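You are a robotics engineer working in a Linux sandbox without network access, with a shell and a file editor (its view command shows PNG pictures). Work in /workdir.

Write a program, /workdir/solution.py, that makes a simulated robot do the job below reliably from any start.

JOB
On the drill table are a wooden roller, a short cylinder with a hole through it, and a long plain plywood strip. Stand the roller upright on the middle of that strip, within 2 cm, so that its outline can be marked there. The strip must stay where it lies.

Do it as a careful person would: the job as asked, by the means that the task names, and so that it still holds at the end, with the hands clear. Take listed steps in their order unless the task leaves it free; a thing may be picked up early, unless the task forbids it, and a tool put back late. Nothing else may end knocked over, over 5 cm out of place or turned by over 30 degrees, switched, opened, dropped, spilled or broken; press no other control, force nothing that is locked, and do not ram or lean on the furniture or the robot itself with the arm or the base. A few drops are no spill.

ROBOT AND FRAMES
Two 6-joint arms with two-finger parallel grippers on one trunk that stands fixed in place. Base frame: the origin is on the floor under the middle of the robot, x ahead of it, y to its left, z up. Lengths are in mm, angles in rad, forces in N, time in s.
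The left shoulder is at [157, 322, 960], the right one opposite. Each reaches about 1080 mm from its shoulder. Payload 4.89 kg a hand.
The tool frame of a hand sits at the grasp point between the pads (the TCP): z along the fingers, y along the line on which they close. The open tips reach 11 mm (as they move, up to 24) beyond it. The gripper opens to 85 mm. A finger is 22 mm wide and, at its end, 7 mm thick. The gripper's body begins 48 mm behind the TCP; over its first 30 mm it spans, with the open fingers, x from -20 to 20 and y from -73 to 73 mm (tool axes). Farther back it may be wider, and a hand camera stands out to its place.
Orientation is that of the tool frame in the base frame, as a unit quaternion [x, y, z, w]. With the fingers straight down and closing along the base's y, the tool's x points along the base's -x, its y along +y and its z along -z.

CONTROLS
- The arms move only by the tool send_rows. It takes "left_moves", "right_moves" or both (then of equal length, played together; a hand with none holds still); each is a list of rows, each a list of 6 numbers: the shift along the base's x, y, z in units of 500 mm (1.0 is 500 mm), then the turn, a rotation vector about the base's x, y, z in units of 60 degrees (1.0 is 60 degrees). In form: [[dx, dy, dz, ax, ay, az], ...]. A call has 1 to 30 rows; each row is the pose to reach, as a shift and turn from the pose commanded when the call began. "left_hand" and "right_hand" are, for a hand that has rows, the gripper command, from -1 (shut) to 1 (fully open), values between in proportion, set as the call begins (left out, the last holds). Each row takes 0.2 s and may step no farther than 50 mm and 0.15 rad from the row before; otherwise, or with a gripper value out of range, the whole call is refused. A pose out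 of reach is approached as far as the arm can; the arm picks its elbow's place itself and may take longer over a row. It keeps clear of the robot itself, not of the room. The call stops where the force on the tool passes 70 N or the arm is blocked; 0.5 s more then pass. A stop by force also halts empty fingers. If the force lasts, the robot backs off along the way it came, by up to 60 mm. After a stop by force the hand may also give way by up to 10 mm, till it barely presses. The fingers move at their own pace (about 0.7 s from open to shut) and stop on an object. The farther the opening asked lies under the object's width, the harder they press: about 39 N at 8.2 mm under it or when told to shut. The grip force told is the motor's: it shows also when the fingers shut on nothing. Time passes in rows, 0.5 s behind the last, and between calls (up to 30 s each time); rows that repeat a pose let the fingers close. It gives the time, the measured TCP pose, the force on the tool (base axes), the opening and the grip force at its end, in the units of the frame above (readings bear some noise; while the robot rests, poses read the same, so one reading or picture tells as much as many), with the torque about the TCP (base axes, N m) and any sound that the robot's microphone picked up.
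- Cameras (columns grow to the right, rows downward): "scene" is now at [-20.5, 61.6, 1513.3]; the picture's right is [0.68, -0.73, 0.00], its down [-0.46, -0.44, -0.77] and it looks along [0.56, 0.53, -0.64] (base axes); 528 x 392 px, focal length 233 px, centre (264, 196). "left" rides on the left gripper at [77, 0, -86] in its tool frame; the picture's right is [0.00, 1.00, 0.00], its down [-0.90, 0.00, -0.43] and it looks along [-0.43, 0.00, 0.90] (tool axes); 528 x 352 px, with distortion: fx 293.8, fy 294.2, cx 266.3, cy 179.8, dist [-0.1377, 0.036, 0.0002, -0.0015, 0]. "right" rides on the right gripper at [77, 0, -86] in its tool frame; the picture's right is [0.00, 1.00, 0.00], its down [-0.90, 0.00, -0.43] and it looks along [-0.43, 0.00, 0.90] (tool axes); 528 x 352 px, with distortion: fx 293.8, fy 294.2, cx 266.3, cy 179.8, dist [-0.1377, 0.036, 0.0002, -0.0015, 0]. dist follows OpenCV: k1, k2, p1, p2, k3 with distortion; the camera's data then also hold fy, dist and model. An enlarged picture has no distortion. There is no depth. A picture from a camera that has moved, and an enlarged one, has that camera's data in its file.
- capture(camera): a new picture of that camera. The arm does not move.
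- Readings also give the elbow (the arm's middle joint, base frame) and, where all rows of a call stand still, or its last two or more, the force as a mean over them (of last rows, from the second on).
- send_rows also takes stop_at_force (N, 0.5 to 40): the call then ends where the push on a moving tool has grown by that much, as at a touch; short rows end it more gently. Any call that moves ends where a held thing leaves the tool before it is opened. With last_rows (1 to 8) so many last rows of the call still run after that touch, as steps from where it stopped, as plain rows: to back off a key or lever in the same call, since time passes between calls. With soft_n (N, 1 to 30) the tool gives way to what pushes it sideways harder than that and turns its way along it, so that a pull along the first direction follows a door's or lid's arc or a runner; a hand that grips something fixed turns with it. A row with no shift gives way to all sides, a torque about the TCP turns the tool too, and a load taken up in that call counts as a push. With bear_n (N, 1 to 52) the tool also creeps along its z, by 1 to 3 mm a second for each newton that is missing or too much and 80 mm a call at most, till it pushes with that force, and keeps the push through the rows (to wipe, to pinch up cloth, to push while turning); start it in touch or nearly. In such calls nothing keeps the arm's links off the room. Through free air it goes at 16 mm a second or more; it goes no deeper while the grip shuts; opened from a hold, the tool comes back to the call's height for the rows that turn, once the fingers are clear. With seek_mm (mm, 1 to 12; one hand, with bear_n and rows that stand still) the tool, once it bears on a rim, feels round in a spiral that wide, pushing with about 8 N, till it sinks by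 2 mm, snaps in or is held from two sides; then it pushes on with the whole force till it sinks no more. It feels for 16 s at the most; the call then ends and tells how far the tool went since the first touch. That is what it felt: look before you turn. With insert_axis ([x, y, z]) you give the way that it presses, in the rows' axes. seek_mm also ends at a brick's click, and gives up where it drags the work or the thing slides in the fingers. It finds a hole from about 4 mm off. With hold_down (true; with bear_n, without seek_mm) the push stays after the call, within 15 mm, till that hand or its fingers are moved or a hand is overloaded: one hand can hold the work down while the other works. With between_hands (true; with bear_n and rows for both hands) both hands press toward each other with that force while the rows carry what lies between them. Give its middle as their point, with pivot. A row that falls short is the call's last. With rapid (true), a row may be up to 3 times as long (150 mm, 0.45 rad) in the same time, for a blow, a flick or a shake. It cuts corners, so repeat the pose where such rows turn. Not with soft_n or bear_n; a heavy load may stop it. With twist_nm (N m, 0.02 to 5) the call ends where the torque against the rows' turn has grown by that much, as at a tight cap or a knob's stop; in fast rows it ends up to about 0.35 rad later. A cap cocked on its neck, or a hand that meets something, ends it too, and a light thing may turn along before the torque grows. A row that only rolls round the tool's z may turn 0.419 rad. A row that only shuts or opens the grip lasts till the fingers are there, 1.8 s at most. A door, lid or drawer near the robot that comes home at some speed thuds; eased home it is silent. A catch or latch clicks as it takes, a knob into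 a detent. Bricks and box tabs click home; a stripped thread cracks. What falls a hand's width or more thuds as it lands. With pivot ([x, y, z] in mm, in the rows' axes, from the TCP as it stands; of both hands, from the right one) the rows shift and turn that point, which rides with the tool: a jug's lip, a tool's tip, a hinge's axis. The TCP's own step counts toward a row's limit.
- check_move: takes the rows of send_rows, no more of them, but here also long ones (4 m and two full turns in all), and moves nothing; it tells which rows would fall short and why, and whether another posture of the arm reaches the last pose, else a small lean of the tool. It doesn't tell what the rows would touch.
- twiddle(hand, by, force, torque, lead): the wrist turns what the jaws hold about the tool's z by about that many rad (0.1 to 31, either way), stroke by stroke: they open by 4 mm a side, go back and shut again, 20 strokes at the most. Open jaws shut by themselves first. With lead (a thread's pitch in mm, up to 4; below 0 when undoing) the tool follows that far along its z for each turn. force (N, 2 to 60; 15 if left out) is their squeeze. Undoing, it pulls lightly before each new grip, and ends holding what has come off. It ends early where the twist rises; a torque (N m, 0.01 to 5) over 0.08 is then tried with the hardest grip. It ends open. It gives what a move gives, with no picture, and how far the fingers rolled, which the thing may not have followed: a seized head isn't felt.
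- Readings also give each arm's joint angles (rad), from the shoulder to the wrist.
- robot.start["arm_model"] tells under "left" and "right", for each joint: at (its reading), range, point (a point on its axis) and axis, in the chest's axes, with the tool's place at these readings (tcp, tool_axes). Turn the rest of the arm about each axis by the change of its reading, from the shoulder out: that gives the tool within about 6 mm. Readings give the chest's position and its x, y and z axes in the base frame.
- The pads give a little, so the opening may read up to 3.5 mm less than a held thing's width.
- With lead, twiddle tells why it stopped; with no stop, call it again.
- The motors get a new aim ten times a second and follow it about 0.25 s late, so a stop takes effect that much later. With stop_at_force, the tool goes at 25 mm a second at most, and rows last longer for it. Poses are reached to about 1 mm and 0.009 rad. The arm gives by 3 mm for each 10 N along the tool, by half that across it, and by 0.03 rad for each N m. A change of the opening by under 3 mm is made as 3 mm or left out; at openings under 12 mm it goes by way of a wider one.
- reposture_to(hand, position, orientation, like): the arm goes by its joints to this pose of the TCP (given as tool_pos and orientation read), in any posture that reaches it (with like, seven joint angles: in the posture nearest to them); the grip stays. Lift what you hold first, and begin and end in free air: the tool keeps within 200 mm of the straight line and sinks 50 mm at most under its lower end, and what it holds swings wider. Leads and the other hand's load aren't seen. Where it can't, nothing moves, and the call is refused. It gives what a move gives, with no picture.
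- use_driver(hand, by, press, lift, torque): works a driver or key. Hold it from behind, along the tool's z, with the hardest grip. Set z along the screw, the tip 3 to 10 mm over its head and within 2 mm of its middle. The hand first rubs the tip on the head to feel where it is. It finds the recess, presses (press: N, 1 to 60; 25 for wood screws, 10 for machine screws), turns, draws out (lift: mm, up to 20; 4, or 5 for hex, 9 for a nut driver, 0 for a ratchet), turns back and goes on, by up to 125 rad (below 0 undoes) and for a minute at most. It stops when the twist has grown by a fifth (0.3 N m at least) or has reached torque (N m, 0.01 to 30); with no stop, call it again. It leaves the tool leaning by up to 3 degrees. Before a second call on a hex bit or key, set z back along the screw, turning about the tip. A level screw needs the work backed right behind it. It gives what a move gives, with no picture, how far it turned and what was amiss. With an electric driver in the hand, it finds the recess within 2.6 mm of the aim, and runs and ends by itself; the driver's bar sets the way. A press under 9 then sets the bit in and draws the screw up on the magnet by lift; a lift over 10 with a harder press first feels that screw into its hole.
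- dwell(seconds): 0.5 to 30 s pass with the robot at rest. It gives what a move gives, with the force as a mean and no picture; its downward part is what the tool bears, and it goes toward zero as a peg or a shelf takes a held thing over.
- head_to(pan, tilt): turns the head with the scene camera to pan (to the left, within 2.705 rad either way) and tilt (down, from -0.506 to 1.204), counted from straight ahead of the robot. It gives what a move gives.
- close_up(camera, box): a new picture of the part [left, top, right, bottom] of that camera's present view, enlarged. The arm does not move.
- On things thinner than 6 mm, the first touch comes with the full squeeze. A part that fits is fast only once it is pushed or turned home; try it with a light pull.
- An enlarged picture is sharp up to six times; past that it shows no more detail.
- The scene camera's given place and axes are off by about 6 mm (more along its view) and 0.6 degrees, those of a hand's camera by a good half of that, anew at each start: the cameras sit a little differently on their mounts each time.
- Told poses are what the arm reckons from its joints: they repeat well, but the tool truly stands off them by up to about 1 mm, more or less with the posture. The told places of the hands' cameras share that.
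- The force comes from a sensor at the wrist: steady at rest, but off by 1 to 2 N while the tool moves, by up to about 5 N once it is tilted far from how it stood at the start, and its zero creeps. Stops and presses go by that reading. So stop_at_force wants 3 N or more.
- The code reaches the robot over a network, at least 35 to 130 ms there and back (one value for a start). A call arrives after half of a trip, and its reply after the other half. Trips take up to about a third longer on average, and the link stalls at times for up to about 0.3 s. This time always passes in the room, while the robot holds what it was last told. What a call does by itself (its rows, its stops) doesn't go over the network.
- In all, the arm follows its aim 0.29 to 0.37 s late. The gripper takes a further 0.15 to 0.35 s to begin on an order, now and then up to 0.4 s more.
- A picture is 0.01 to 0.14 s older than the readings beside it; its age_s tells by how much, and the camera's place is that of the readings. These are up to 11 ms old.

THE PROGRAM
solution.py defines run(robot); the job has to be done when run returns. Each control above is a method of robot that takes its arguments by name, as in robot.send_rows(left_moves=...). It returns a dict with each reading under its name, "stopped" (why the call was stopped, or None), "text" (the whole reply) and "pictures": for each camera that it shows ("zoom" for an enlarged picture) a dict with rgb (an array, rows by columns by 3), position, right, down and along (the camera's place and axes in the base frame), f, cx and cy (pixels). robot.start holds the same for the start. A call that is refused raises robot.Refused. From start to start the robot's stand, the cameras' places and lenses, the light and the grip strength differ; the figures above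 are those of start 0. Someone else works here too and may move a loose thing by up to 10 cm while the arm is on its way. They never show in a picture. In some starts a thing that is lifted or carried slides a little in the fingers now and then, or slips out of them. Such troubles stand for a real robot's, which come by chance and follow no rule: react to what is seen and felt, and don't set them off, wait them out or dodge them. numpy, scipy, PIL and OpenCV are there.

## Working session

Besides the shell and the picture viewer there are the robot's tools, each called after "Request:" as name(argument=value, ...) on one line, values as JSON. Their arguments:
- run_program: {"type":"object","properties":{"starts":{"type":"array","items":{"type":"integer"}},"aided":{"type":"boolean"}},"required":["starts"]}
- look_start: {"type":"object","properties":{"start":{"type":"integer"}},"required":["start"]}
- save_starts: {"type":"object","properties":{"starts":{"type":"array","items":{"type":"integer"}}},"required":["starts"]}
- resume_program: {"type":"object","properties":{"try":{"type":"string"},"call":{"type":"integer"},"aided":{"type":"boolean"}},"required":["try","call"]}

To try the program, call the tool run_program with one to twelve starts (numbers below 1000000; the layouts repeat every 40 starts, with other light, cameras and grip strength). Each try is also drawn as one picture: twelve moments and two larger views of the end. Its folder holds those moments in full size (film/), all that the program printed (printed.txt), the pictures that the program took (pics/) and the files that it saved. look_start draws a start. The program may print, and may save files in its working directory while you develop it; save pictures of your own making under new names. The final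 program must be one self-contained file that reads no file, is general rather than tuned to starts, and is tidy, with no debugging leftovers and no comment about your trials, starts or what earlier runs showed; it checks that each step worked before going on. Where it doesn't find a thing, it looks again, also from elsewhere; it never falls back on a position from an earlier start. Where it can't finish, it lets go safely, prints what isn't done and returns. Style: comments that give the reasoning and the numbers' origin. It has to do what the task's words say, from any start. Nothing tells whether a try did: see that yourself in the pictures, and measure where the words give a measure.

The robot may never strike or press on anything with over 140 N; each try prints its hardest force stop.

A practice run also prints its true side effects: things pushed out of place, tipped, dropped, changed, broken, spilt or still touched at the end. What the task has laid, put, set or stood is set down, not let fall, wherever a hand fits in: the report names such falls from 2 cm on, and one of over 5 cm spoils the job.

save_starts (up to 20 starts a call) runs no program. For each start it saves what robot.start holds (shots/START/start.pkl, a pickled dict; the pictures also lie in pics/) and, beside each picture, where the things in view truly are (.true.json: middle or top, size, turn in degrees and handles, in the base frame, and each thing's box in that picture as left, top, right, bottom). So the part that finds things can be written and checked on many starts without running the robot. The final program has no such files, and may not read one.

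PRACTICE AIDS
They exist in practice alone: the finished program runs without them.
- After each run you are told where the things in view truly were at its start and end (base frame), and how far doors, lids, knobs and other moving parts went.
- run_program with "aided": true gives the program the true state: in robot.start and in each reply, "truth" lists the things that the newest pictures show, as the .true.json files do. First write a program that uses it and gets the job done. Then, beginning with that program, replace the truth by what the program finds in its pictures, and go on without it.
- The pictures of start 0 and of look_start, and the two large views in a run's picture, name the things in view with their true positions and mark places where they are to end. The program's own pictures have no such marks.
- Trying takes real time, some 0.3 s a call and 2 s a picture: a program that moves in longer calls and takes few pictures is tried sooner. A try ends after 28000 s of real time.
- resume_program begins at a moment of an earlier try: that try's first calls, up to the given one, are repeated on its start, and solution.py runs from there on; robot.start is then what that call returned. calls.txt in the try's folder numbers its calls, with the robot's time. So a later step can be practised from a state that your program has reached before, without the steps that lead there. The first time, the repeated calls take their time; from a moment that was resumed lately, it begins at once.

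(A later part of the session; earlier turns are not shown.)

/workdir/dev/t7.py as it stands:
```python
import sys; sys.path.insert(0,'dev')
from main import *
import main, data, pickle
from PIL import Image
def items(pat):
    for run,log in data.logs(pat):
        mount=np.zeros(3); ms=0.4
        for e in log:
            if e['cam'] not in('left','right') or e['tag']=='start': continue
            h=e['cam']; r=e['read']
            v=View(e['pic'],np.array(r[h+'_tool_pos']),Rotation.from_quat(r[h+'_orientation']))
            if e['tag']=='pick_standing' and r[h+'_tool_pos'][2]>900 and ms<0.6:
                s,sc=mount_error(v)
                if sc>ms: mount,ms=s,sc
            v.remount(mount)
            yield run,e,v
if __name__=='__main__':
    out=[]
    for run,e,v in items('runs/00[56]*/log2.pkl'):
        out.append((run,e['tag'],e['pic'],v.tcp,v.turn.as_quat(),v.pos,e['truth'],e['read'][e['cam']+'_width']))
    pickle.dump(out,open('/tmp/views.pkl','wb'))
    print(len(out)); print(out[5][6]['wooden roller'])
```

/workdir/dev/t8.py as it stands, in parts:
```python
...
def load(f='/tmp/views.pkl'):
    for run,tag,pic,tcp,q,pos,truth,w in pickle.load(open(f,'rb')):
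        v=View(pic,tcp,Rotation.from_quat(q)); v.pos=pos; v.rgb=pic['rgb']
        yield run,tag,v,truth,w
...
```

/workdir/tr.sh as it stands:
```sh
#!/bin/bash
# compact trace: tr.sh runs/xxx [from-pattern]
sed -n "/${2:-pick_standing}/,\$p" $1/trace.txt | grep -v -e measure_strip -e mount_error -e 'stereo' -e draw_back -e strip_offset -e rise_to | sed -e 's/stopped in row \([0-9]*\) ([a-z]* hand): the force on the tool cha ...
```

Request:
run_program(starts=[9,10,11,12,13,14], aided=true)

```text
start 9: the program ran to its end; ended at 66 s after 45 calls; force stops 0; side effects: none; picture: runs/009_start9/film.png
truly, at the start (base frame, mm): wooden roller middle [660.0, 330.0, 855.0], turned -90.0 degrees; plywood strip middle [733.0, 474.0, 850.0], turned -57.0 degrees; clear case lid middle [288.0, 846.0, 1015.0], turned to 0.0 degrees (shut 0.0, open 120.0); dowel case middle [288.0, 863.0, 980.0], turned -90.0 degrees; support board middle [697.0, 439.0, 834.0], turned -57.0 degrees; disc sander middle [340.0, 930.0, 1177.0], turned -90.0 degrees
truly, at the end (base frame, mm): wooden roller middle [732.0, 478.0, 888.0], turned -79.0 degrees; plywood strip middle [733.0, 474.0, 850.0], turned -57.0 degrees; electric drill middle [889.0, 313.0, 1120.0], slid to -0.0 (shut 0.0, open 48.0); chuck sleeve middle [863.0, 270.0, 990.0], turned to 0.0 degrees (shut 0.0, open 180.0); drill chuck middle [863.0, 270.0, 981.0], turned to 0.0 degrees (shut 0.0, open 360.0); support board middle [697.0, 440.0, 834.0], turned -57.0 degrees; drill bit middle [863.0, 270.0, 920.0], turned -90.0 degrees; drill carriage middle [1009.0, 395.0, 1035.0], slid to -0.0 (shut 0.0, open 27.0); backing board middle [832.0, 232.0, 834.0], turned -57.0 degrees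; clamp trigger middle [961.0, 189.0, 999.0], turned to -0.0 degrees (shut 0.0, open 14.0); drill fence middle [918.0, 309.0, 852.0], slid to 0.0 (shut 0.0, open 20.0); boom crank middle [1017.0, 494.0, 978.0], turned to -0.0 degrees (shut 0.0, open 280.0)
truly, parts that move: clear case lid turns from 0 (shut) to 120 (open) degrees: 0 at the start, 0 to 0 on the way, 0 at the end; electric drill slides from 0 (shut) to 48 (open) mm: -0 at the start, -0 to -0 on the way, -0 at the end; gear slider slides from 0 (shut) to 22 (open) mm: -0 at the start, -0 to -0 on the way, -0 at the end; chuck sleeve turns from 0 (shut) to 180 (open) degrees: 0 at the start, 0 to 0 on the way, 0 at the end; drill chuck turns from 0 (shut) to 360 (open) degrees: 0 at the start, 0 to 0 on the way, 0 at the end; orange clamp lever turns from 0 (shut) to 80 (open) degrees: -0 at the start, -0 to -0 on the way, -0 at the end; clamp trigger turns from 0 (shut) to 14 (open) degrees: -0 at the start, -0 to -0 on the way, -0 at the end; drill carriage slides from 0 (shut) to 27 (open) mm: -0 at the start, -0 to -0 on the way, -0 at the end
Done: the roller stands upright on the strip, 2 mm from its middle.

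start 10: the program ran to its end; ended at 60 s after 45 calls; force stops 0; side effects: none; picture: runs/009_start10/film.png
truly, at the start (base frame, mm): wooden roller middle [771.0, -304.0, 855.0], turned -135.0 degrees; plywood strip middle [924.0, -254.0, 850.0], turned -102.0 degrees; gear slider middle [831.0, -500.0, 1091.0], slid to -0.0 (shut 0.0, open 22.0); chuck sleeve middle [872.0, -490.0, 990.0], turned to 0.0 degrees (shut 0.0, open 180.0); drill chuck middle [872.0, -490.0, 981.0], turned to 0.0 degrees (shut 0.0, open 360.0); electric drill middle [921.0, -478.0, 1120.0], slid to -0.0 (shut 0.0, open 48.0); clamp trigger middle [884.0, -617.0, 999.0], turned to -0.0 degrees (shut 0.0, open 14.0); drill bit middle [872.0, -490.0, 920.0], turned -135.0 degrees; bar clamp middle [895.0, -619.0, 898.0], turned -102.0 degrees; backing board middle [823.0, -494.0, 834.0], turned -102.0 degrees; clamp jaw middle [898.0, -620.0, 934.0], slid to 50.2 (shut 0.0, open 100.0); stop block middle [858.0, -577.0, 863.0], turned -102.0 degrees; clear case lid middle [872.0, 324.0, 1015.0], turned to 0.0 degrees (shut 0.0, open 120.0); orange clamp lever middle [1011.0, -435.0, 1104.0], turned to -0.0 degrees (shut 0.0, open 80.0); drill fence middle [939.0, -501.0, 852.0], slid to 0.0 (shut 0.0, open 20.0)
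truly, at the end (base frame, mm): wooden roller middle [927.0, -251.0, 888.0], turned -124.0 degrees; plywood strip middle [925.0, -254.0, 850.0], turned -102.0 degrees; electric drill middle [921.0, -478.0, 1120.0], slid to -0.0 (shut 0.0, open 48.0); orange clamp lever middle [1011.0, -435.0, 1104.0], turned to -0.0 degrees (shut 0.0, open 80.0); chuck sleeve middle [872.0, -490.0, 990.0], turned to 0.0 degrees (shut 0.0, open 180.0); drill chuck middle [872.0, -490.0, 981.0], turned to 0.0 degrees (shut 0.0, open 360.0); support board middle [875.0, -252.0, 834.0], turned -102.0 degrees; drill bit middle [872.0, -490.0, 920.0], turned -135.0 degrees; drill carriage middle [1064.0, -504.0, 1035.0], slid to -0.0 (shut 0.0, open 27.0); backing board middle [823.0, -494.0, 834.0], turned -102.0 degrees; drill fence middle [939.0, -501.0, 852.0], slid to 0.0 (shut 0.0, open 20.0); boom crank middle [1139.0, -440.0, 978.0], turned to -0.0 degrees (shut 0.0, open 280.0)
truly, parts that move: gear slider slides from 0 (shut) to 22 (open) mm: -0 at the start, -0 to -0 on the way, -0 at the end; chuck sleeve turns from 0 (shut) to 180 (open) degrees: 0 at the start, 0 to 0 on the way, 0 at the end; drill chuck turns from 0 (shut) to 360 (open) degrees: 0 at the start, 0 to 0 on the way, 0 at the end; electric drill slides from 0 (shut) to 48 (open) mm: -0 at the start, -0 to -0 on the way, -0 at the end; clamp trigger turns from 0 (shut) to 14 (open) degrees: -0 at the start, -0 to -0 on the way, -0 at the end; clamp jaw slides from 0 (shut) to 100 (open) mm: 50.2 at the start, 50.2 to 50.2 on the way, 50.2 at the end; clear case lid turns from 0 (shut) to 120 (open) degrees: 0 at the start, 0 to 0 on the way, 0 at the end; orange clamp lever turns from 0 (shut) to 80 (open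) degrees: -0 at the start, -0 to -0 on the way, -0 at the end
Done: the roller stands upright on the strip, 2 mm from its middle.

start 11: the program ran to its end; ended at 73 s after 51 calls; force stops 0; side effects: none; picture: runs/009_start11/film.png
truly, at the start (base frame, mm): wooden roller middle [735.0, -269.0, 855.0], turned -135.0 degrees; plywood strip middle [889.0, -218.0, 850.0], turned -102.0 degrees; drill chuck middle [837.0, -454.0, 981.0], turned to 0.0 degrees (shut 0.0, open 360.0); clamp trigger middle [849.0, -581.0, 999.0], turned to -0.0 degrees (shut 0.0, open 14.0); bar clamp middle [860.0, -584.0, 898.0], turned -102.0 degrees; drill bit middle [837.0, -454.0, 920.0], turned -135.0 degrees; electric drill middle [886.0, -442.0, 1120.0], slid to -0.0 (shut 0.0, open 48.0); backing board middle [788.0, -459.0, 834.0], turned -102.0 degrees; stop block middle [823.0, -542.0, 863.0], turned -102.0 degrees; clamp jaw middle [863.0, -584.0, 934.0], slid to 50.2 (shut 0.0, open 100.0); drill fence middle [903.0, -466.0, 852.0], slid to 0.0 (shut 0.0, open 20.0); orange clamp lever middle [975.0, -399.0, 1104.0], turned to -0.0 degrees (shut 0.0, open 80.0); fence knob middle [921.0, -608.0, 860.0], turned to 0.0 degrees (shut 0.0, open 180.0); support board middle [839.0, -217.0, 834.0], turned -102.0 degrees
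truly, at the end (base frame, mm): wooden roller middle [890.0, -216.0, 888.0], turned -124.0 degrees; plywood strip middle [889.0, -218.0, 850.0], turned -102.0 degrees; electric drill middle [886.0, -442.0, 1120.0], slid to -0.0 (shut 0.0, open 48.0); orange clamp lever middle [975.0, -399.0, 1104.0], turned to -0.0 degrees (shut 0.0, open 80.0); chuck sleeve middle [837.0, -454.0, 990.0], turned to 0.0 degrees (shut 0.0, open 180.0); drill chuck middle [837.0, -454.0, 981.0], turned to 0.0 degrees (shut 0.0, open 360.0); support board middle [839.0, -217.0, 834.0], turned -102.0 degrees; drill bit middle [837.0, -454.0, 920.0], turned -135.0 degrees; drill carriage middle [1028.0, -469.0, 1035.0], slid to -0.0 (shut 0.0, open 27.0); backing board middle [788.0, -459.0, 834.0], turned -102.0 degrees; drill fence middle [903.0, -466.0, 852.0], slid to 0.0 (shut 0.0, open 20.0); boom crank middle [1104.0, -405.0, 978.0], turned to -0.0 degrees (shut 0.0, open 280.0)
truly, parts that move: drill chuck turns from 0 (shut) to 360 (open) degrees: 0 at the start, 0 to 0 on the way, 0 at the end; clamp trigger turns from 0 (shut) to 14 (open) degrees: -0 at the start, -0 to -0 on the way, -0 at the end; electric drill slides from 0 (shut) to 48 (open) mm: -0 at the start, -0 to -0 on the way, -0 at the end; clamp jaw slides from 0 (shut) to 100 (open) mm: 50.2 at the start, 50.2 to 50.2 on the way, 50.2 at the end; drill fence slides from 0 (shut) to 20 (open) mm: 0 at the start, 0 to 0 on the way, 0 at the end; orange clamp lever turns from 0 (shut) to 80 (open) degrees: -0 at the start, -0 to -0 on the way, -0 at the end; fence knob turns from 0 (shut) to 180 (open) degrees: 0 at the start, 0 to 0 on the way, 0 at the end; drill carriage slides from 0 (shut) to 27 (open) mm: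 -0 at the start, -0 to -0 on the way, -0 at the end
Done: the roller stands upright on the strip, 1 mm from its middle.

start 12: the program ran to its end; ended at 161 s after 107 calls; force stops 0; side effects: none; picture: runs/009_start12/film.png
truly, at the start (base frame, mm): wooden roller middle [660.0, 330.0, 855.0], turned -90.0 degrees; plywood strip middle [733.0, 474.0, 850.0], turned -57.0 degrees; clear case lid middle [288.0, 846.0, 1015.0], turned to 0.0 degrees (shut 0.0, open 120.0); dowel case middle [288.0, 863.0, 980.0], turned -90.0 degrees; disc sander middle [340.0, 930.0, 1177.0], turned -90.0 degrees; support board middle [697.0, 439.0, 834.0], turned -57.0 degrees
truly, at the end (base frame, mm): wooden roller middle [732.0, 476.0, 888.0], turned 101.0 degrees; plywood strip middle [733.0, 474.0, 850.0], turned -57.0 degrees; electric drill middle [889.0, 313.0, 1120.0], slid to -0.0 (shut 0.0, open 48.0); orange clamp lever middle [922.0, 407.0, 1104.0], turned to -0.0 degrees (shut 0.0, open 80.0); chuck sleeve middle [863.0, 270.0, 990.0], turned to 0.0 degrees (shut 0.0, open 180.0); drill chuck middle [863.0, 270.0, 981.0], turned to 0.0 degrees (shut 0.0, open 360.0); support board middle [697.0, 439.0, 834.0], turned -57.0 degrees; drill bit middle [863.0, 270.0, 920.0], turned -90.0 degrees; drill carriage middle [1009.0, 395.0, 1035.0], slid to -0.0 (shut 0.0, open 27.0); backing board middle [832.0, 232.0, 834.0], turned -57.0 degrees; clamp trigger middle [961.0, 189.0, 998.0], turned to -0.0 degrees (shut 0.0, open 14.0); drill fence middle [918.0, 309.0, 852.0], slid to 0.0 (shut 0.0, open 20.0); boom crank middle [1017.0, 494.0, 978.0], turned to -0.0 degrees (shut 0.0, open 280.0)
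truly, parts that move: clear case lid turns from 0 (shut) to 120 (open) degrees: 0 at the start, 0 to 0 on the way, 0 at the end; electric drill slides from 0 (shut) to 48 (open) mm: -0 at the start, -0 to -0 on the way, -0 at the end; orange clamp lever turns from 0 (shut) to 80 (open) degrees: -0 at the start, -0 to -0 on the way, -0 at the end; gear slider slides from 0 (shut) to 22 (open) mm: -0 at the start, -0 to -0 on the way, -0 at the end; chuck sleeve turns from 0 (shut) to 180 (open) degrees: 0 at the start, 0 to 0 on the way, 0 at the end; drill chuck turns from 0 (shut) to 360 (open) degrees: 0 at the start, 0 to 0 on the way, 0 at the end; clamp trigger turns from 0 (shut) to 14 (open) degrees: -0 at the start, -0 to -0 on the way, -0 at the end; drill carriage slides from 0 (shut) to 27 (open) mm: -0 at the start, -0 to -0 on the way, -0 at the end
Done: the roller stands upright on the strip, 0 mm from its middle.

start 13: the program ran to its end; ended at 128 s after 75 calls; force stops 0; side effects: none; picture: runs/009_start13/film.png
truly, at the start (base frame, mm): wooden roller middle [771.0, -304.0, 855.0], turned -135.0 degrees; plywood strip middle [924.0, -254.0, 850.0], turned -102.0 degrees; chuck sleeve middle [872.0, -490.0, 990.0], turned to 0.0 degrees (shut 0.0, open 180.0); drill chuck middle [872.0, -490.0, 981.0], turned to 0.0 degrees (shut 0.0, open 360.0); electric drill middle [921.0, -478.0, 1120.0], slid to -0.0 (shut 0.0, open 48.0); clamp trigger middle [884.0, -617.0, 999.0], turned to -0.0 degrees (shut 0.0, open 14.0); drill bit middle [872.0, -490.0, 920.0], turned -135.0 degrees; bar clamp middle [895.0, -619.0, 898.0], turned -102.0 degrees; backing board middle [823.0, -494.0, 834.0], turned -102.0 degrees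; stop block middle [858.0, -577.0, 863.0], turned -102.0 degrees; clamp jaw middle [898.0, -620.0, 934.0], slid to 50.2 (shut 0.0, open 100.0); clear case lid middle [872.0, 324.0, 1015.0], turned to 0.0 degrees (shut 0.0, open 120.0); orange clamp lever middle [1011.0, -435.0, 1104.0], turned to -0.0 degrees (shut 0.0, open 80.0); drill fence middle [939.0, -501.0, 852.0], slid to 0.0 (shut 0.0, open 20.0)
truly, at the end (base frame, mm): wooden roller middle [927.0, -252.0, 888.0], turned 55.0 degrees; plywood strip middle [925.0, -254.0, 850.0], turned -102.0 degrees; electric drill middle [921.0, -478.0, 1120.0], slid to -0.0 (shut 0.0, open 48.0); orange clamp lever middle [1011.0, -435.0, 1104.0], turned to -0.0 degrees (shut 0.0, open 80.0); chuck sleeve middle [872.0, -490.0, 990.0], turned to 0.0 degrees (shut 0.0, open 180.0); drill chuck middle [872.0, -490.0, 981.0], turned to 0.0 degrees (shut 0.0, open 360.0); support board middle [874.0, -252.0, 834.0], turned -102.0 degrees; drill bit middle [872.0, -490.0, 920.0], turned -135.0 degrees; drill carriage middle [1064.0, -504.0, 1035.0], slid to -0.0 (shut 0.0, open 27.0); backing board middle [823.0, -494.0, 834.0], turned -102.0 degrees; drill fence middle [939.0, -501.0, 852.0], slid to 0.0 (shut 0.0, open 20.0); boom crank middle [1139.0, -440.0, 978.0], turned to -0.0 degrees (shut 0.0, open 280.0)
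truly, parts that move: chuck sleeve turns from 0 (shut) to 180 (open) degrees: 0 at the start, 0 to 0 on the way, 0 at the end; drill chuck turns from 0 (shut) to 360 (open) degrees: 0 at the start, 0 to 0 on the way, 0 at the end; electric drill slides from 0 (shut) to 48 (open) mm: -0 at the start, -0 to -0 on the way, -0 at the end; clamp trigger turns from 0 (shut) to 14 (open) degrees: -0 at the start, -0 to -0 on the way, -0 at the end; clamp jaw slides from 0 (shut) to 100 (open) mm: 50.2 at the start, 50.2 to 50.2 on the way, 50.2 at the end; clear case lid turns from 0 (shut) to 120 (open) degrees: 0 at the start, 0 to 0 on the way, 0 at the end; orange clamp lever turns from 0 (shut) to 80 (open) degrees: -0 at the start, -0 to -0 on the way, -0 at the end; drill fence slides from 0 (shut) to 20 (open) mm: 0 at the start, 0 to 0 on the way, 0 at the end
Done: the roller stands upright on the strip, 2 mm from its middle.

start 14: the program ran to its end; ended at 125 s after 76 calls; force stops 0; side effects: none; picture: runs/009_start14/film.png
truly, at the start (base frame, mm): wooden roller middle [735.0, -269.0, 855.0], turned -135.0 degrees; plywood strip middle [889.0, -218.0, 850.0], turned -102.0 degrees; chuck sleeve middle [837.0, -454.0, 990.0], turned to 0.0 degrees (shut 0.0, open 180.0); drill chuck middle [837.0, -454.0, 981.0], turned to 0.0 degrees (shut 0.0, open 360.0); drill bit middle [837.0, -454.0, 920.0], turned -135.0 degrees; electric drill middle [886.0, -442.0, 1120.0], slid to -0.0 (shut 0.0, open 48.0); bar clamp middle [860.0, -584.0, 898.0], turned -102.0 degrees; backing board middle [788.0, -459.0, 834.0], turned -102.0 degrees; stop block middle [823.0, -542.0, 863.0], turned -102.0 degrees; clamp jaw middle [863.0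, -584.0, 934.0], slid to 50.2 (shut 0.0, open 100.0); drill fence middle [903.0, -466.0, 852.0], slid to 0.0 (shut 0.0, open 20.0); clear case lid middle [837.0, 359.0, 1015.0], turned to 0.0 degrees (shut 0.0, open 120.0); support board middle [839.0, -217.0, 834.0], turned -102.0 degrees; fence knob middle [921.0, -608.0, 860.0], turned to 0.0 degrees (shut 0.0, open 180.0)
truly, at the end (base frame, mm): wooden roller middle [893.0, -214.0, 888.0], turned -34.0 degrees; plywood strip middle [889.0, -218.0, 850.0], turned -102.0 degrees; electric drill middle [886.0, -442.0, 1120.0], slid to -0.0 (shut 0.0, open 48.0); chuck sleeve middle [837.0, -454.0, 990.0], turned to 0.0 degrees (shut 0.0, open 180.0); drill chuck middle [837.0, -454.0, 981.0], turned to 0.0 degrees (shut 0.0, open 360.0); support board middle [839.0, -217.0, 834.0], turned -102.0 degrees; drill bit middle [837.0, -454.0, 920.0], turned -135.0 degrees; drill carriage middle [1028.0, -469.0, 1035.0], slid to -0.0 (shut 0.0, open 27.0); backing board middle [788.0, -459.0, 834.0], turned -102.0 degrees; drill fence middle [903.0, -466.0, 852.0], slid to 0.0 (shut 0.0, open 20.0); boom crank middle [1104.0, -405.0, 978.0], turned to -0.0 degrees (shut 0.0, open 280.0)
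truly, parts that move: chuck sleeve turns from 0 (shut) to 180 (open) degrees: 0 at the start, 0 to 0 on the way, 0 at the end; drill chuck turns from 0 (shut) to 360 (open) degrees: 0 at the start, 0 to 0 on the way, 0 at the end; electric drill slides from 0 (shut) to 48 (open) mm: -0 at the start, -0 to -0 on the way, -0 at the end; clamp jaw slides from 0 (shut) to 100 (open) mm: 50.2 at the start, 50.2 to 50.2 on the way, 50.2 at the end; drill fence slides from 0 (shut) to 20 (open) mm: 0 at the start, 0 to 0 on the way, 0 at the end; clear case lid turns from 0 (shut) to 120 (open) degrees: 0 at the start, 0 to 0 on the way, 0 at the end; fence knob turns from 0 (shut) to 180 (open) degrees: 0 at the start, 0 to 0 on the way, 0 at the end; gear slider slides from 0 (shut) to 22 (open) mm: -0 at the start, -0 to -0 on the way, -0 at the end
Done: the roller stands upright on the strip, 4 mm from its middle.
```

```bash
cd /workdir && for s in 9 10; do echo "== $s"; ./tr.sh runs/009_start$s 'CASE'; done; for s in 11 12; do echo "== $s"; ./tr.sh runs/009_start$s 'CASE END'; done
```

```text
== 9
CASE sink 2 37
_misplace/carry/bring 25.5 [660 330 905] w 34.0 | ro [660, 330, 901] 0 in [-0 -0 4]
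 rih (0.53,([-0.94,0.05,5.92]),lean=0.01))
CASE FAULT
_misplace/carry/bring 38.9 TOUCH4 [662 354 905] w 32.4 | ro [658, 351, 866] 15 in [ 5 -0 39]
 rih (0.48,([5.36,-0.15,41.51]),lean=0.28))
_misplace/carry/bring 41.1 [662 353 946] w 32.4 | ro [658, 350, 906] 15 in [ 5 -0 40]
 rih (0.62,([4.7,0.45,42.46]),lean=0.28))
_misplace/carry/bring 46.3 [678 444 947] w 32.4 | ro [674, 441, 907] 15 in [ 5 -0 40]
 rih (0.63,([4.61,0.22,42.26]),lean=0.28))
_misplace/carry/bring 48.4 [669 437 942] w 32.4 | ro [674, 440, 903] 1 in [ 5 -0 40]
 rih (0.56,([5.17,0.15,41.8]),lean=0.28))
_misplace/carry/bring 52.5 [723 473 941] w 32.4 | ro [729, 476, 902] 1 in [ 4 -0 39]
 rih (0.63,([5.63,0.31,40.81]),lean=0.28))
_misplace/carry/set_down/bring 54.2 [726 474 941] w 32.4 | ro [731, 478, 902] 1 in [ 5 0 39]
_misplace/carry/set_down/lower 57.8 TOUCH15 [726 474 928] w 32.4 | ro [732, 478, 888] 1 in [ 5 -0 40]
 rih (0.66,([5.62,0.09,41.14]),lean=0.28))
let_go/grip 60.1 [726 474 927] w 84.8 | ro [732, 478, 888] 0 in [ 4 -0 40]
 sr (0.64,([730.09,478.13,885.72]))
== 10
CASE sink 2 33
_misplace/carry/bring 23.4 [ 770 -303 902] w 34.0 | ro [771, -303, 899] 0 in [-1 0 3]
 rih (0.61,([-0.,0.73,4.79]),lean=0.01))
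CASE FAULT
_misplace/carry/bring 35.0 TOUCH3 [ 782 -294 902] w 32.3 | ro [782, -294, 868] 11 in [-0 -0 34]
 rih (0.46,([0.55,0.81,36.47]),lean=0.20))
_misplace/carry/bring 36.9 [ 782 -294 938] w 32.3 | ro [782, -294, 903] 11 in [-0 0 35]
 rih (0.59,([0.4,0.57,36.85]),lean=0.20))
_misplace/carry/bring 42.1 [ 861 -237 938] w 32.3 | ro [861, -238, 903] 11 in [-0 -1 35]
 rih (0.59,([0.14,0.68,37.19]),lean=0.20))
_misplace/carry/bring 43.7 [ 854 -235 935] w 32.3 | ro [861, -237, 901] 1 in [-0 -0 34]
 rih (0.62,([0.86,0.62,36.42]),lean=0.20))
_misplace/carry/bring 47.7 [ 918 -250 933] w 32.3 | ro [925, -252, 899] 1 in [-0 -1 35]
 rih (0.64,([1.,0.6,36.86]),lean=0.20))
_misplace/carry/set_down/bring 49.2 [ 919 -249 934] w 32.3 | ro [926, -251, 900] 1 in [-1 -0 35]
_misplace/carry/set_down/lower 52.5 TOUCH14 [ 919 -249 922] w 32.3 | ro [926, -251, 888] 1 in [-0 -1 35]
 rih (0.66,([0.53,0.5,36.87]),lean=0.20))
let_go/grip 54.9 [ 919 -249 922] w 85.3 | ro [927, -251, 888] 0 in [-1 -1 35]
 sr (0.71,([926.35,-248.91,883.42]))
== 11
== 12
CASE END
let_go/grip 32.9 [670 399 878] w 85.0 | ro [638, 386, 856] 126 in [40 7 -4]
 sr (0.19,([659.31,398.56,839.43]))
 sr (0.21,([850.13,321.15,901.69]))
 lying_roller (0.59,([635.77,384.98,857.96]),axis=([0.73,0.41,0.55])))
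pl/hover/hover 44.0 [636 385 948] w 85.0 | ro [638, 386, 856] 126 in 
 fit_roller (0.79,([639.05,386.81,853.26]),axis=([0.69,0.41,0.59])))
pl/hover/hover 45.4 [639 387 908] w 85.0 | ro [638, 386, 856] 126 in [26 -1 45]
 fit_roller (0.73,([639.33,386.89,853.08]),axis=([0.68,0.4,0.62])))
pl/grip 47.1 [639 387 909] w 51.1 | ro [638, 386, 856] 126 in [26 -0 46]
pl 48.1 [630 382 900] w 51.1 | ro [638, 386, 856] 126 in [13 -0 43]
pl 52.4 [631 382 864] w 51.1 | ro [638, 386, 856] 126 in [-3 -0 11]
 still_there True
pl/close_on/grip 54.6 [631 382 864] w 32.5 | ro [638, 386, 856] 126 in [-3 -0 11]
carry/bring 56.3 [631 382 915] w 32.5 | ro [638, 386, 906] 126 in [-3 -0 12]
 rih (0.51,([-2.99,0.04,13.45]),lean=1.42))
carry/bring 59.0 [652 409 914] w 32.5 | ro [659, 413, 905] 126 in [-3 -0 12]
 rih (0.53,([-2.15,0.37,13.55]),lean=1.43))
carry/bring 61.7 [671 436 914] w 32.5 | ro [678, 440, 905] 126 in [-2 -1 12]
 rih (0.54,([-1.96,0.45,12.97]),lean=1.43))
carry/lay_down 63.4 [677 441 914] w 32.5 | ro [684, 445, 906] 126 in [-3 -0 11]
carry/lay_down/lower 69.1 [678 441 884] w 32.5 | ro [684, 445, 876] 126 in [-3 0 11]
carry/lay_down/lower 70.7 TOUCH5 [678 441 882] w 32.5 | ro [684, 445, 874] 126 in [-3 0 11]
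let_go/grip 72.4 [678 441 882] w 85.0 | ro [692, 450, 867] 106 in [-8 0 22]
 sr (0.25,([956.55,268.6,772.53]))
 sr (0.29,([815.74,552.62,921.12]))
 lying_roller (0.64,([692.52,449.83,866.05]),axis=([0.81,0.52,0.28])))
pl/hover/hover 83.3 [692 449 957] w 85.0 | ro [692, 450, 867] 106 in 
 fit_roller (0.69,([692.45,450.56,864.79]),axis=([0.8,0.53,0.28])))
pl/hover/hover 84.6 [693 451 920] w 85.0 | ro [692, 450, 867] 106 in [27 -0 45]
 fit_roller (0.66,([692.71,450.34,865.1]),axis=([0.8,0.53,0.28])))
pl/grip 86.3 [693 451 919] w 51.1 | ro [692, 450, 867] 106 in [26 -0 45]
pl 87.4 [684 446 912] w 51.1 | ro [692, 450, 867] 106 in [13 -1 44]
pl 91.7 [685 445 877] w 51.1 | ro [692, 450, 867] 106 in [-3 -0 13]
 still_there True
pl/close_on/grip 93.2 [684 445 877] w 32.5 | ro [692, 450, 867] 106 in [-3 -0 13]
carry/bring 94.7 [684 445 910] w 32.5 | ro [693, 450, 899] 106 in [-4 -1 14]
 rih (0.52,([-2.62,-0.02,14.51]),lean=-1.36))
carry/bring 96.1 [677 440 910] w 32.5 | ro [685, 445, 900] 106 in [-4 0 13]
 rih (0.51,([-2.79,0.12,14.61]),lean=-1.36))
carry/bring 97.5 [670 435 910] w 32.5 | ro [678, 440, 900] 106 in [-3 -0 13]
 rih (0.55,([-2.54,0.37,14.22]),lean=-1.36))
carry/lay_down 98.8 [676 440 909] w 32.5 | ro [684, 445, 899] 106 in [-3 -0 13]
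carry/lay_down/lower 104.5 [677 441 880] w 32.5 | ro [685, 445, 870] 106 in [-3 -1 13]
carry/lay_down/lower 106.0 TOUCH5 [676 441 877] w 32.5 | ro [684, 446, 867] 106 in [-3 -0 13]
let_go/grip 108.0 [676 441 877] w 85.0 | ro [685, 446, 859] 90 in [-0 -1 20]
 sr (0.22,([643.79,419.18,888.09]))
 sr (0.23,([671.04,437.35,814.91]))
 lying_roller (0.65,([685.24,446.59,857.83]),axis=([0.84,0.55,-0])))
pl/hover/hover 118.9 [686 446 948] w 85.0 | ro [685, 446, 859] 90 in 
 fit_roller (0.69,([685.2,446.93,857.14]),axis=([0.84,0.55,0.01])))
pl/hover/hover 120.2 [685 447 912] w 85.0 | ro [685, 446, 859] 90 in [26 -1 46]
 fit_roller (0.63,([684.96,446.46,857.8]),axis=([0.84,0.55,0.01])))
pl/grip 121.9 [685 447 912] w 51.1 | ro [685, 446, 859] 90 in [26 -1 46]
pl 123.0 [677 441 904] w 51.1 | ro [685, 446, 859] 90 in [13 -0 44]
pl 127.3 [676 441 870] w 51.1 | ro [685, 446, 859] 90 in [-3 -1 14]
 still_there True
pl/close_on/grip 128.9 [676 441 870] w 32.5 | ro [685, 446, 859] 90 in [-4 -1 14]
carry/bring 130.2 [676 441 901] w 32.5 | ro [684, 446, 890] 90 in [-3 -0 14]
 rih (0.51,([-2.28,0.08,13.98]),lean=-1.08))
carry/bring 131.3 [675 439 901] w 32.5 | ro [683, 444, 890] 91 in [-3 -1 14]
 rih (0.52,([-2.12,0.25,14.17]),lean=-1.08))
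carry/bring 132.4 [671 435 900] w 32.5 | ro [679, 440, 890] 90 in [-3 -0 14]
 rih (0.55,([-1.83,-0.18,13.34]),lean=-1.08))
carry/bring 138.3 [669 434 908] w 32.5 | ro [679, 437, 897] 34 in [-4 0 14]
carry/bring 140.3 [668 434 909] w 32.5 | ro [677, 439, 899] 1 in [-4 0 14]
 rih (0.63,([-3.15,-0.28,14.06]),lean=-1.08))
carry/bring 143.9 [723 470 911] w 32.5 | ro [733, 475, 901] 0 in [-4 1 14]
 rih (0.65,([-3.94,-0.13,15.33]),lean=-1.08))
carry/set_down/bring 145.0 [723 470 911] w 32.5 | ro [733, 476, 901] 0 in [-4 0 15]
carry/set_down/lower 148.4 TOUCH14 [723 470 898] w 32.5 | ro [732, 475, 888] 1 in [-4 1 14]
 rih (0.65,([-4.41,-0.35,15.68]),lean=-1.08))
let_go/grip 150.3 [723 470 898] w 85.0 | ro [732, 476, 888] 0 in [-4 -0 14]
 sr (0.70,([733.99,476.97,883.26]))
```

```bash
cd /workdir && for s in 13 14; do echo "== $s"; ./tr.sh runs/009_start$s 'CASE END'; done
```

```text
== 13
CASE END
let_go/grip 36.1 [ 880 -229 879] w 85.1 | ro [878, -213, 859] 90 in [25 0 5]
 sr (0.11,([865.63,-450.52,904.03]))
 sr (0.14,([657.17,-423.42,925.45]))
 lying_roller (0.63,([875.51,-212.91,859.49]),axis=([-0.14,0.99,0])))
pl/lay_straight/hover/hover 48.8 [ 875 -213 951] w 85.1 | ro [878, -213, 859] 90 in 
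 fit_roller (0.76,([877.45,-213.27,857.97]),axis=([-0.13,0.99,-0.01])))
pl/lay_straight/hover/hover 50.3 [ 878 -214 912] w 85.1 | ro [878, -213, 859] 90 in [ 0 1 53]
 fit_roller (0.76,([877.14,-213.24,858.43]),axis=([-0.13,0.99,-0.03])))
pl/lay_straight 53.7 [ 877 -213 878] w 85.1 | ro [878, -213, 859] 90 in [-1 -0 19]
pl/lay_straight/grip 56.0 [ 877 -213 879] w 60.0 | ro [878, -213, 859] 90 in [-1 -0 20]
pl/lay_straight/lay_down 60.2 [ 858 -238 911] w 60.0 | ro [858, -237, 891] 90 in [-1 -0 20]
pl/lay_straight/lay_down/lower 66.0 [ 858 -237 881] w 60.0 | ro [858, -236, 862] 90 in [-1 1 19]
pl/lay_straight/lay_down/lower 67.8 TOUCH6 [ 858 -237 878] w 60.0 | ro [858, -236, 859] 90 in [-1 0 20]
let_go/grip 69.4 [ 858 -237 878] w 85.1 | ro [858, -236, 859] 90 in [-1 0 20]
 sr (0.30,([992.86,-546.43,854.2]))
 sr (0.20,([837.25,-231.85,818.79]))
 lying_roller (0.72,([857.25,-236.39,857.77]),axis=([-0.98,0.21,0.02])))
pl/hover/hover 82.9 [ 858 -236 948] w 85.1 | ro [858, -236, 859] 90 in 
 fit_roller (0.70,([857.97,-236.37,858.43]),axis=([-0.98,0.2,0])))
pl/hover/hover 84.3 [ 858 -236 914] w 85.1 | ro [858, -236, 859] 90 in [26 1 48]
 fit_roller (0.65,([857.7,-236.13,858.39]),axis=([-0.98,0.21,-0])))
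pl/grip 86.0 [ 858 -236 914] w 51.3 | ro [858, -236, 859] 90 in [26 1 48]
pl 87.2 [ 848 -234 905] w 51.3 | ro [858, -236, 859] 90 in [13 0 45]
pl 91.6 [ 849 -234 870] w 51.3 | ro [858, -236, 859] 90 in [-3 0 14]
 still_there True
pl/close_on/grip 94.0 [ 849 -234 870] w 32.3 | ro [858, -236, 859] 90 in [-3 0 14]
carry/bring 95.4 [ 848 -234 900] w 32.3 | ro [858, -236, 890] 90 in [-4 0 14]
 rih (0.54,([-1.91,0.16,11.72]),lean=-1.07))
carry/bring 96.7 [ 852 -236 898] w 32.3 | ro [862, -237, 888] 90 in [-4 1 14]
 rih (0.56,([-1.38,0.33,11.32]),lean=-1.07))
carry/bring 98.0 [ 854 -237 900] w 32.3 | ro [863, -239, 889] 90 in [-3 -0 14]
 rih (0.55,([-1.63,0.56,11.83]),lean=-1.07))
carry/bring 104.0 [ 852 -236 906] w 32.3 | ro [861, -235, 895] 34 in [-5 0 14]
carry/bring 106.2 [ 851 -235 908] w 32.3 | ro [860, -237, 898] 1 in [-4 0 13]
 rih (0.61,([-3.8,-0.2,10.21]),lean=-1.07))
carry/bring 110.0 [ 917 -250 910] w 32.3 | ro [927, -252, 900] 0 in [-5 0 14]
 rih (0.61,([-4.65,-0.19,11.19]),lean=-1.07))
carry/set_down/bring 111.2 [ 917 -250 911] w 32.3 | ro [927, -252, 900] 0 in [-5 0 14]
carry/set_down/lower 114.6 TOUCH14 [ 917 -250 898] w 32.3 | ro [927, -252, 888] 0 in [-4 -0 14]
 rih (0.61,([-4.88,-0.24,12.55]),lean=-1.07))
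let_go/grip 116.7 [ 917 -250 898] w 85.1 | ro [927, -252, 888] 0 in [-4 -0 14]
 sr (0.72,([924.99,-251.65,887.4]))
== 14
CASE END
let_go/grip 35.3 [ 877 -195 892] w 82.7 | ro [852, -179, 859] 90 in [ 31 -27 17]
 sr (0.17,([1010.71,-373.65,817.66]))
 sr (0.16,([874.21,-396.55,895.75]))
 lying_roller (0.65,([858.55,-180.17,843.51]),axis=([0.13,0.99,0.01])))
pl/lay_straight/hover/hover 47.6 [ 858 -180 934] w 85.3 | ro [852, -179, 859] 90 in 
 fit_roller (0.79,([852.17,-179.92,856.52]),axis=([0.13,0.99,0.01])))
pl/lay_straight/hover/hover 48.9 [ 853 -180 912] w 85.3 | ro [852, -179, 859] 90 in [ 1 1 53]
 fit_roller (0.77,([851.57,-179.65,856.93]),axis=([0.14,0.99,0.02])))
pl/lay_straight 52.4 [ 852 -180 876] w 85.3 | ro [852, -179, 859] 90 in [ 0 1 17]
pl/lay_straight/grip 54.6 [ 852 -180 876] w 60.1 | ro [852, -179, 859] 90 in [ 0 1 17]
pl/lay_straight/lay_down 59.2 [ 826 -203 909] w 60.1 | ro [826, -202, 892] 91 in [-1 0 17]
pl/lay_straight/lay_down/lower 65.0 [ 826 -203 879] w 60.1 | ro [826, -202, 862] 91 in [-1 0 17]
pl/lay_straight/lay_down/lower 66.8 TOUCH6 [ 826 -203 877] w 60.1 | ro [826, -202, 859] 90 in [-1 -0 18]
let_go/grip 68.4 [ 826 -203 877] w 85.3 | ro [826, -202, 859] 90 in [-1 -0 18]
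 sr (0.39,([955.67,-506.65,852.3]))
 sr (0.19,([807.4,-198.35,815.81]))
 lying_roller (0.67,([826.67,-202.56,855.85]),axis=([-0.98,0.21,0])))
pl/hover/hover 82.0 [ 827 -202 946] w 85.3 | ro [826, -202, 859] 90 in 
 fit_roller (0.68,([826.58,-202.72,855.32]),axis=([-0.98,0.2,-0.01])))
pl/hover/hover 83.5 [ 826 -203 910] w 85.3 | ro [826, -202, 859] 90 in [25 1 45]
 fit_roller (0.66,([826.16,-202.66,856.08]),axis=([-0.98,0.21,-0.02])))
pl/grip 85.3 [ 826 -203 910] w 51.2 | ro [826, -202, 859] 90 in [25 1 44]
pl 86.5 [ 817 -201 902] w 51.2 | ro [826, -202, 859] 90 in [13 1 42]
pl 90.9 [ 816 -200 868] w 51.2 | ro [826, -202, 859] 90 in [-4 0 12]
 still_there True
pl/close_on/grip 92.4 [ 816 -200 868] w 32.3 | ro [826, -202, 859] 90 in [-5 0 13]
carry/bring 93.8 [ 816 -201 900] w 32.3 | ro [826, -202, 891] 90 in [-5 1 12]
 rih (0.57,([-2.64,0.33,14.05]),lean=-1.08))
carry/bring 95.0 [ 818 -202 898] w 32.3 | ro [827, -203, 890] 90 in [-4 1 12]
 rih (0.56,([-2.56,-0.18,13.75]),lean=-1.08))
carry/bring 96.2 [ 818 -201 898] w 32.3 | ro [827, -202, 890] 90 in [-4 1 12]
 rih (0.57,([-2.52,0.06,13.95]),lean=-1.08))
carry/bring 102.6 [ 816 -200 906] w 32.3 | ro [825, -199, 897] 33 in [-4 -1 12]
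carry/bring 104.7 [ 816 -200 908] w 32.3 | ro [824, -202, 899] 6 in [-4 -0 12]
 rih (0.44,([-3.54,1.78,8.42]),lean=-1.08))
carry/bring 108.8 TOUCH6 [ 882 -212 907] w 32.3 | ro [891, -214, 898] 5 in [-4 -0 12]
 rih (0.55,([-3.53,1.61,8.62]),lean=-1.08))
carry/set_down/bring 110.0 [ 883 -212 907] w 32.3 | ro [891, -214, 898] 4 in [-4 -0 12]
carry/set_down/lower 111.7 TOUCH6 [ 883 -212 903] w 32.3 | ro [891, -213, 893] 4 in [-5 -1 12]
 rih (0.52,([-2.84,1.52,7.3]),lean=-1.08))
let_go/grip 113.5 [ 885 -214 904] w 85.3 | ro [893, -214, 888] 0 in [-10 -1 15]
 sr (0.68,([894.04,-214.38,883.34]))
```

```bash
cd /workdir && grep -v -e measure_strip -e mount_error runs/009_start14/trace.txt | tail -22 | cut -c1-330; ls runs/009_start14 runs/009_start14/film; tail -16 runs/009_start14/calls.txt | cut -c1-260
```

```text
pick_lying/close_on/grip 92.4  [ 816. -200.  868.] w 32.3 F [-0.6, -0.9, -0.2] | ro [826.0, -202.0, 859.0] 90 in [-5.  0. 13.]
carry/bring 93.8  [ 816. -201.  900.] w 32.3 F [-1.0, -0.9, -1.1] | ro [826.0, -202.0, 891.0] 90 in [-5.  1. 12.]
     roller_in_hand (0.57,Hold(centre=([-2.64,0.33,14.05]),lean=-1.08))
carry/bring 95.0  [ 818. -202.  898.] w 32.3 F [-1.1, -0.9, -0.8] | ro [827.0, -203.0, 890.0] 90 in [-4.  1. 12.]
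     roller_in_hand (0.56,Hold(centre=([-2.56,-0.18,13.75]),lean=-1.08))
carry/bring 96.2  [ 818. -201.  898.] w 32.3 F [-0.7, -0.9, -0.6] | ro [827.0, -202.0, 890.0] 90 in [-4.  1. 12.]
     roller_in_hand (0.57,Hold(centre=([-2.52,0.06,13.95]),lean=-1.08))
carry/bring 102.6  [ 816. -200.  906.] w 32.3 F [-1.1, -2.2, -1.2] | ro [825.0, -199.0, 897.0] 33 in [-4. -1. 12.]
carry/bring 104.7  [ 816. -200.  908.] w 32.3 F [-0.8, -2.8, -1.1] | ro [824.0, -202.0, 899.0] 6 in [-4. -0. 12.]
     roller_in_hand (0.44,Hold(centre=([-3.54,1.78,8.42]),lean=-1.08))
carry/bring 108.8 stopped in row 6 (right hand): the force on the tool changed by as much as was asked; the commanded pose now l [ 882. -212.  907.] w 32.3 F [-2.5, -2.3, -0.4] | ro [891.0, -214.0, 898.0] 5 in [-4. -0. 12.]
     roller_in_hand (0.55,Hold(centre=([-3.53,1.61,8.62]),lean=-1.08))
     strip_offset 0.0
carry/set_down/bring 110.0  [ 883. -212.  907.] w 32.3 F [-6.6, -1.7, -1.1] | ro [891.0, -214.0, 898.0] 4 in [-4. -0. 12.]
carry/set_down/lower 111.7 stopped in row 6 (right hand): the force on the tool changed by as much as was asked; the commanded pose now l [ 883. -212.  903.] w 32.3 F [-4.4, -2.0, -1.9] | ro [891.0, -213.0, 893.0] 4 in [-5. -1. 12.]
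     roller_in_hand (0.52,Hold(centre=([-2.84,1.52,7.3]),lean=-1.08))
let_go/grip 113.5  [ 885. -214.  904.] w 85.3 F [-0.8, -2.8, -0.7] | ro [893.0, -214.0, 888.0] 0 in [-10.  -1.  15.]
let_go/rise_to 115.1  [ 885. -213.  980.] w 85.3 F [-1.3, -2.6, -1.7] | ro [893.0, -214.0, 888.0] 0 in 
survey/stereo/look_at 120.9  [ 690. -174. 1076.] w 85.3 F [-0.5, -1.4, -0.5] | ro [893.0, -214.0, 888.0] 0 in 
survey/stereo/look_at 123.1  [ 635. -163. 1104.] w 85.3 F [-0.6, -1.1, -0.4] | ro [893.0, -214.0, 888.0] 0 in 
survey/stereo/look_at 124.8  [ 762. -190. 1148.] w 85.3 F [-0.5, 0.4, 0.2] | ro [893.0, -214.0, 888.0] 0 in 
     standing_roller (0.68,([894.04,-214.38,883.34]))
runs/009_start14:
calls.txt
film
film.png
log2.pkl
pics
printed.txt
solution.py
trace.txt

runs/009_start14/film:
00_0s.png
01_12s.png
02_23s.png
03_29s.png
04_40s.png
05_55s.png
06_70s.png
07_82s.png
08_96s.png
09_103s.png
10_115s.png
11_125s.png
61 96.3 s capture
62 102.6 s send_rows
63 104.7 s send_rows
64 104.8 s capture
65 108.8 s send_rows
66 108.8 s capture
67 110.0 s send_rows
68 111.7 s send_rows
69 111.8 s capture
70 113.5 s send_rows
71 115.1 s send_rows
72 120.9 s send_rows
73 123.1 s send_rows
74 123.2 s capture
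75 124.8 s send_rows
76 124.9 s capture
```

View /workdir/runs/009_start14/film.png

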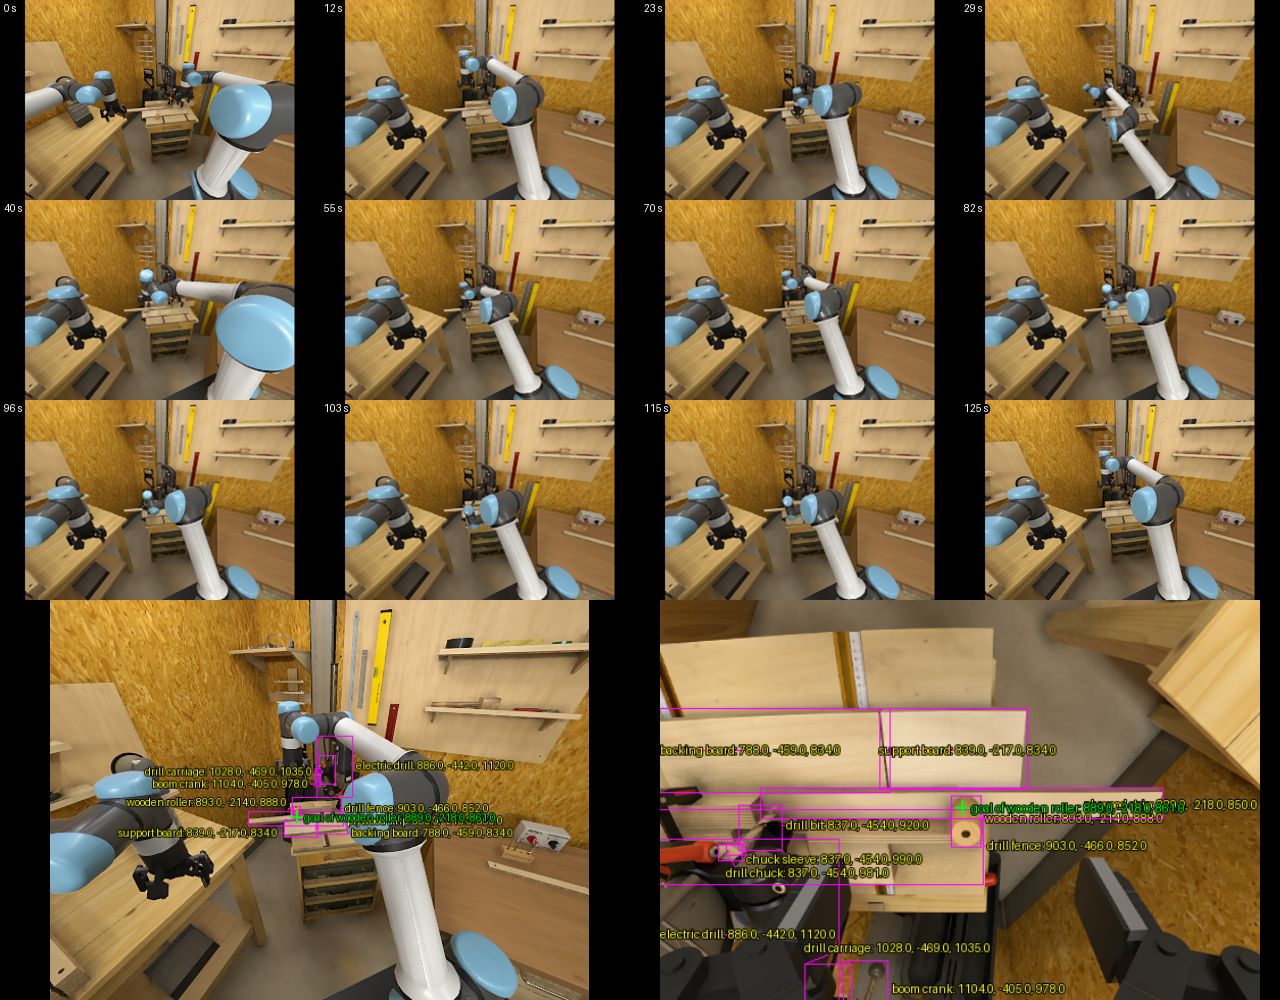

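```bash
cd /workdir && python3 - <<'E'
import json,glob
for f in sorted(glob.glob('shots/2/pics/*.true.json')):
    d=json.load(open(f))
    d=d if isinstance(d,list) else d.get('things',d)
    for t in d:
        if any(k in t['name'] for k in ('fence','strip','roller','board')): print(f[-20:],{k:v for k,v in t.items() if k!='box'})
E
ls runs/009_start14/pics | tail -20; cat dev/t9.py
```

```text
s/000_left.true.json {'name': 'wooden roller', 'centre': [735.0, -269.0, 855.0], 'size': [35.0, 35.0, 60.0], 'yaw': -135.0, 'tilt': 0, 'foot_top_z': [825.0, 885.0]}
s/000_left.true.json {'name': 'plywood strip', 'centre': [889.0, -218.0, 850.0], 'size': [533.0, 38.0, 15.0], 'yaw': -102.0, 'tilt': 0, 'foot_top_z': [843.0, 858.0]}
s/000_left.true.json {'name': 'backing board', 'centre': [788.0, -459.0, 834.0], 'size': [319.0, 137.0, 18.0], 'yaw': -102.0, 'tilt': 0, 'foot_top_z': [825.0, 843.0]}
s/000_left.true.json {'name': 'drill fence', 'centre': [903.0, -466.0, 852.0], 'handles': [[902.0, -286.0, 885.0]], 'moves': 'slides', 'axis': [0.98, -0.21, 0.0], 'now': 0.0, 'shut_open': [0.0, 20.0]}
s/000_left.true.json {'name': 'support board', 'centre': [839.0, -217.0, 834.0], 'size': [171.0, 137.0, 18.0], 'yaw': -102.0, 'tilt': 0, 'foot_top_z': [825.0, 843.0]}
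/000_right.true.json {'name': 'wooden roller', 'centre': [735.0, -269.0, 855.0], 'size': [35.0, 35.0, 60.0], 'yaw': -135.0, 'tilt': 0, 'foot_top_z': [825.0, 885.0]}
/000_right.true.json {'name': 'plywood strip', 'centre': [889.0, -218.0, 850.0], 'size': [533.0, 38.0, 15.0], 'yaw': -102.0, 'tilt': 0, 'foot_top_z': [843.0, 858.0]}
/000_right.true.json {'name': 'backing board', 'centre': [788.0, -459.0, 834.0], 'size': [319.0, 137.0, 18.0], 'yaw': -102.0, 'tilt': 0, 'foot_top_z': [825.0, 843.0]}
/000_right.true.json {'name': 'drill fence', 'centre': [903.0, -466.0, 852.0], 'handles': [[902.0, -286.0, 885.0]], 'moves': 'slides', 'axis': [0.98, -0.21, 0.0], 'now': 0.0, 'shut_open': [0.0, 20.0]}
/000_right.true.json {'name': 'support board', 'centre': [839.0, -217.0, 834.0], 'size': [171.0, 137.0, 18.0], 'yaw': -102.0, 'tilt': 0, 'foot_top_z': [825.0, 843.0]}
/000_scene.true.json {'name': 'wooden roller', 'centre': [735.0, -269.0, 855.0], 'size': [35.0, 35.0, 60.0], 'yaw': -135.0, 'tilt': 0, 'foot_top_z': [825.0, 885.0]}
/000_scene.true.json {'name': 'plywood strip', 'centre': [889.0, -218.0, 850.0], 'size': [533.0, 38.0, 15.0], 'yaw': -102.0, 'tilt': 0, 'foot_top_z': [843.0, 858.0]}
/000_scene.true.json {'name': 'backing board', 'centre': [788.0, -459.0, 834.0], 'size': [319.0, 137.0, 18.0], 'yaw': -102.0, 'tilt': 0, 'foot_top_z': [825.0, 843.0]}
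/000_scene.true.json {'name': 'drill fence', 'centre': [903.0, -466.0, 852.0], 'handles': [[902.0, -286.0, 885.0]], 'moves': 'slides', 'axis': [0.98, -0.21, 0.0], 'now': 0.0, 'shut_open': [0.0, 20.0]}
/000_scene.true.json {'name': 'support board', 'centre': [839.0, -217.0, 834.0], 'size': [171.0, 137.0, 18.0], 'yaw': -102.0, 'tilt': 0, 'foot_top_z': [825.0, 843.0]}
063_right.json
063_right.png
068_right.json
068_right.png
071_right.json
071_right.png
073_right.json
073_right.png
076_right.json
076_right.png
080_right.json
080_right.png
083_right.json
083_right.png
086_right.json
086_right.png
093_right.json
093_right.png
095_right.json
095_right.png
import sys; sys.path.insert(0,'dev')
from t7 import *
from t8 import draw
ims=[]
for run,e,v in items(sys.argv[1]+'/log2.pkl'):
    if 'check_hold' in e['tag'] and 'carry' in e['tag']:
        ims.append(np.ascontiguousarray(e['pic']['rgb'])[60:,110:420])
a=int(sys.argv[2]); ims=ims[a:]
ims=ims[:10]+[np.zeros_like(ims[0])]*(10-len(ims))
Image.fromarray(np.vstack([np.hstack(ims[:5]),np.hstack(ims[5:10])])).save('/tmp/a.png')
```

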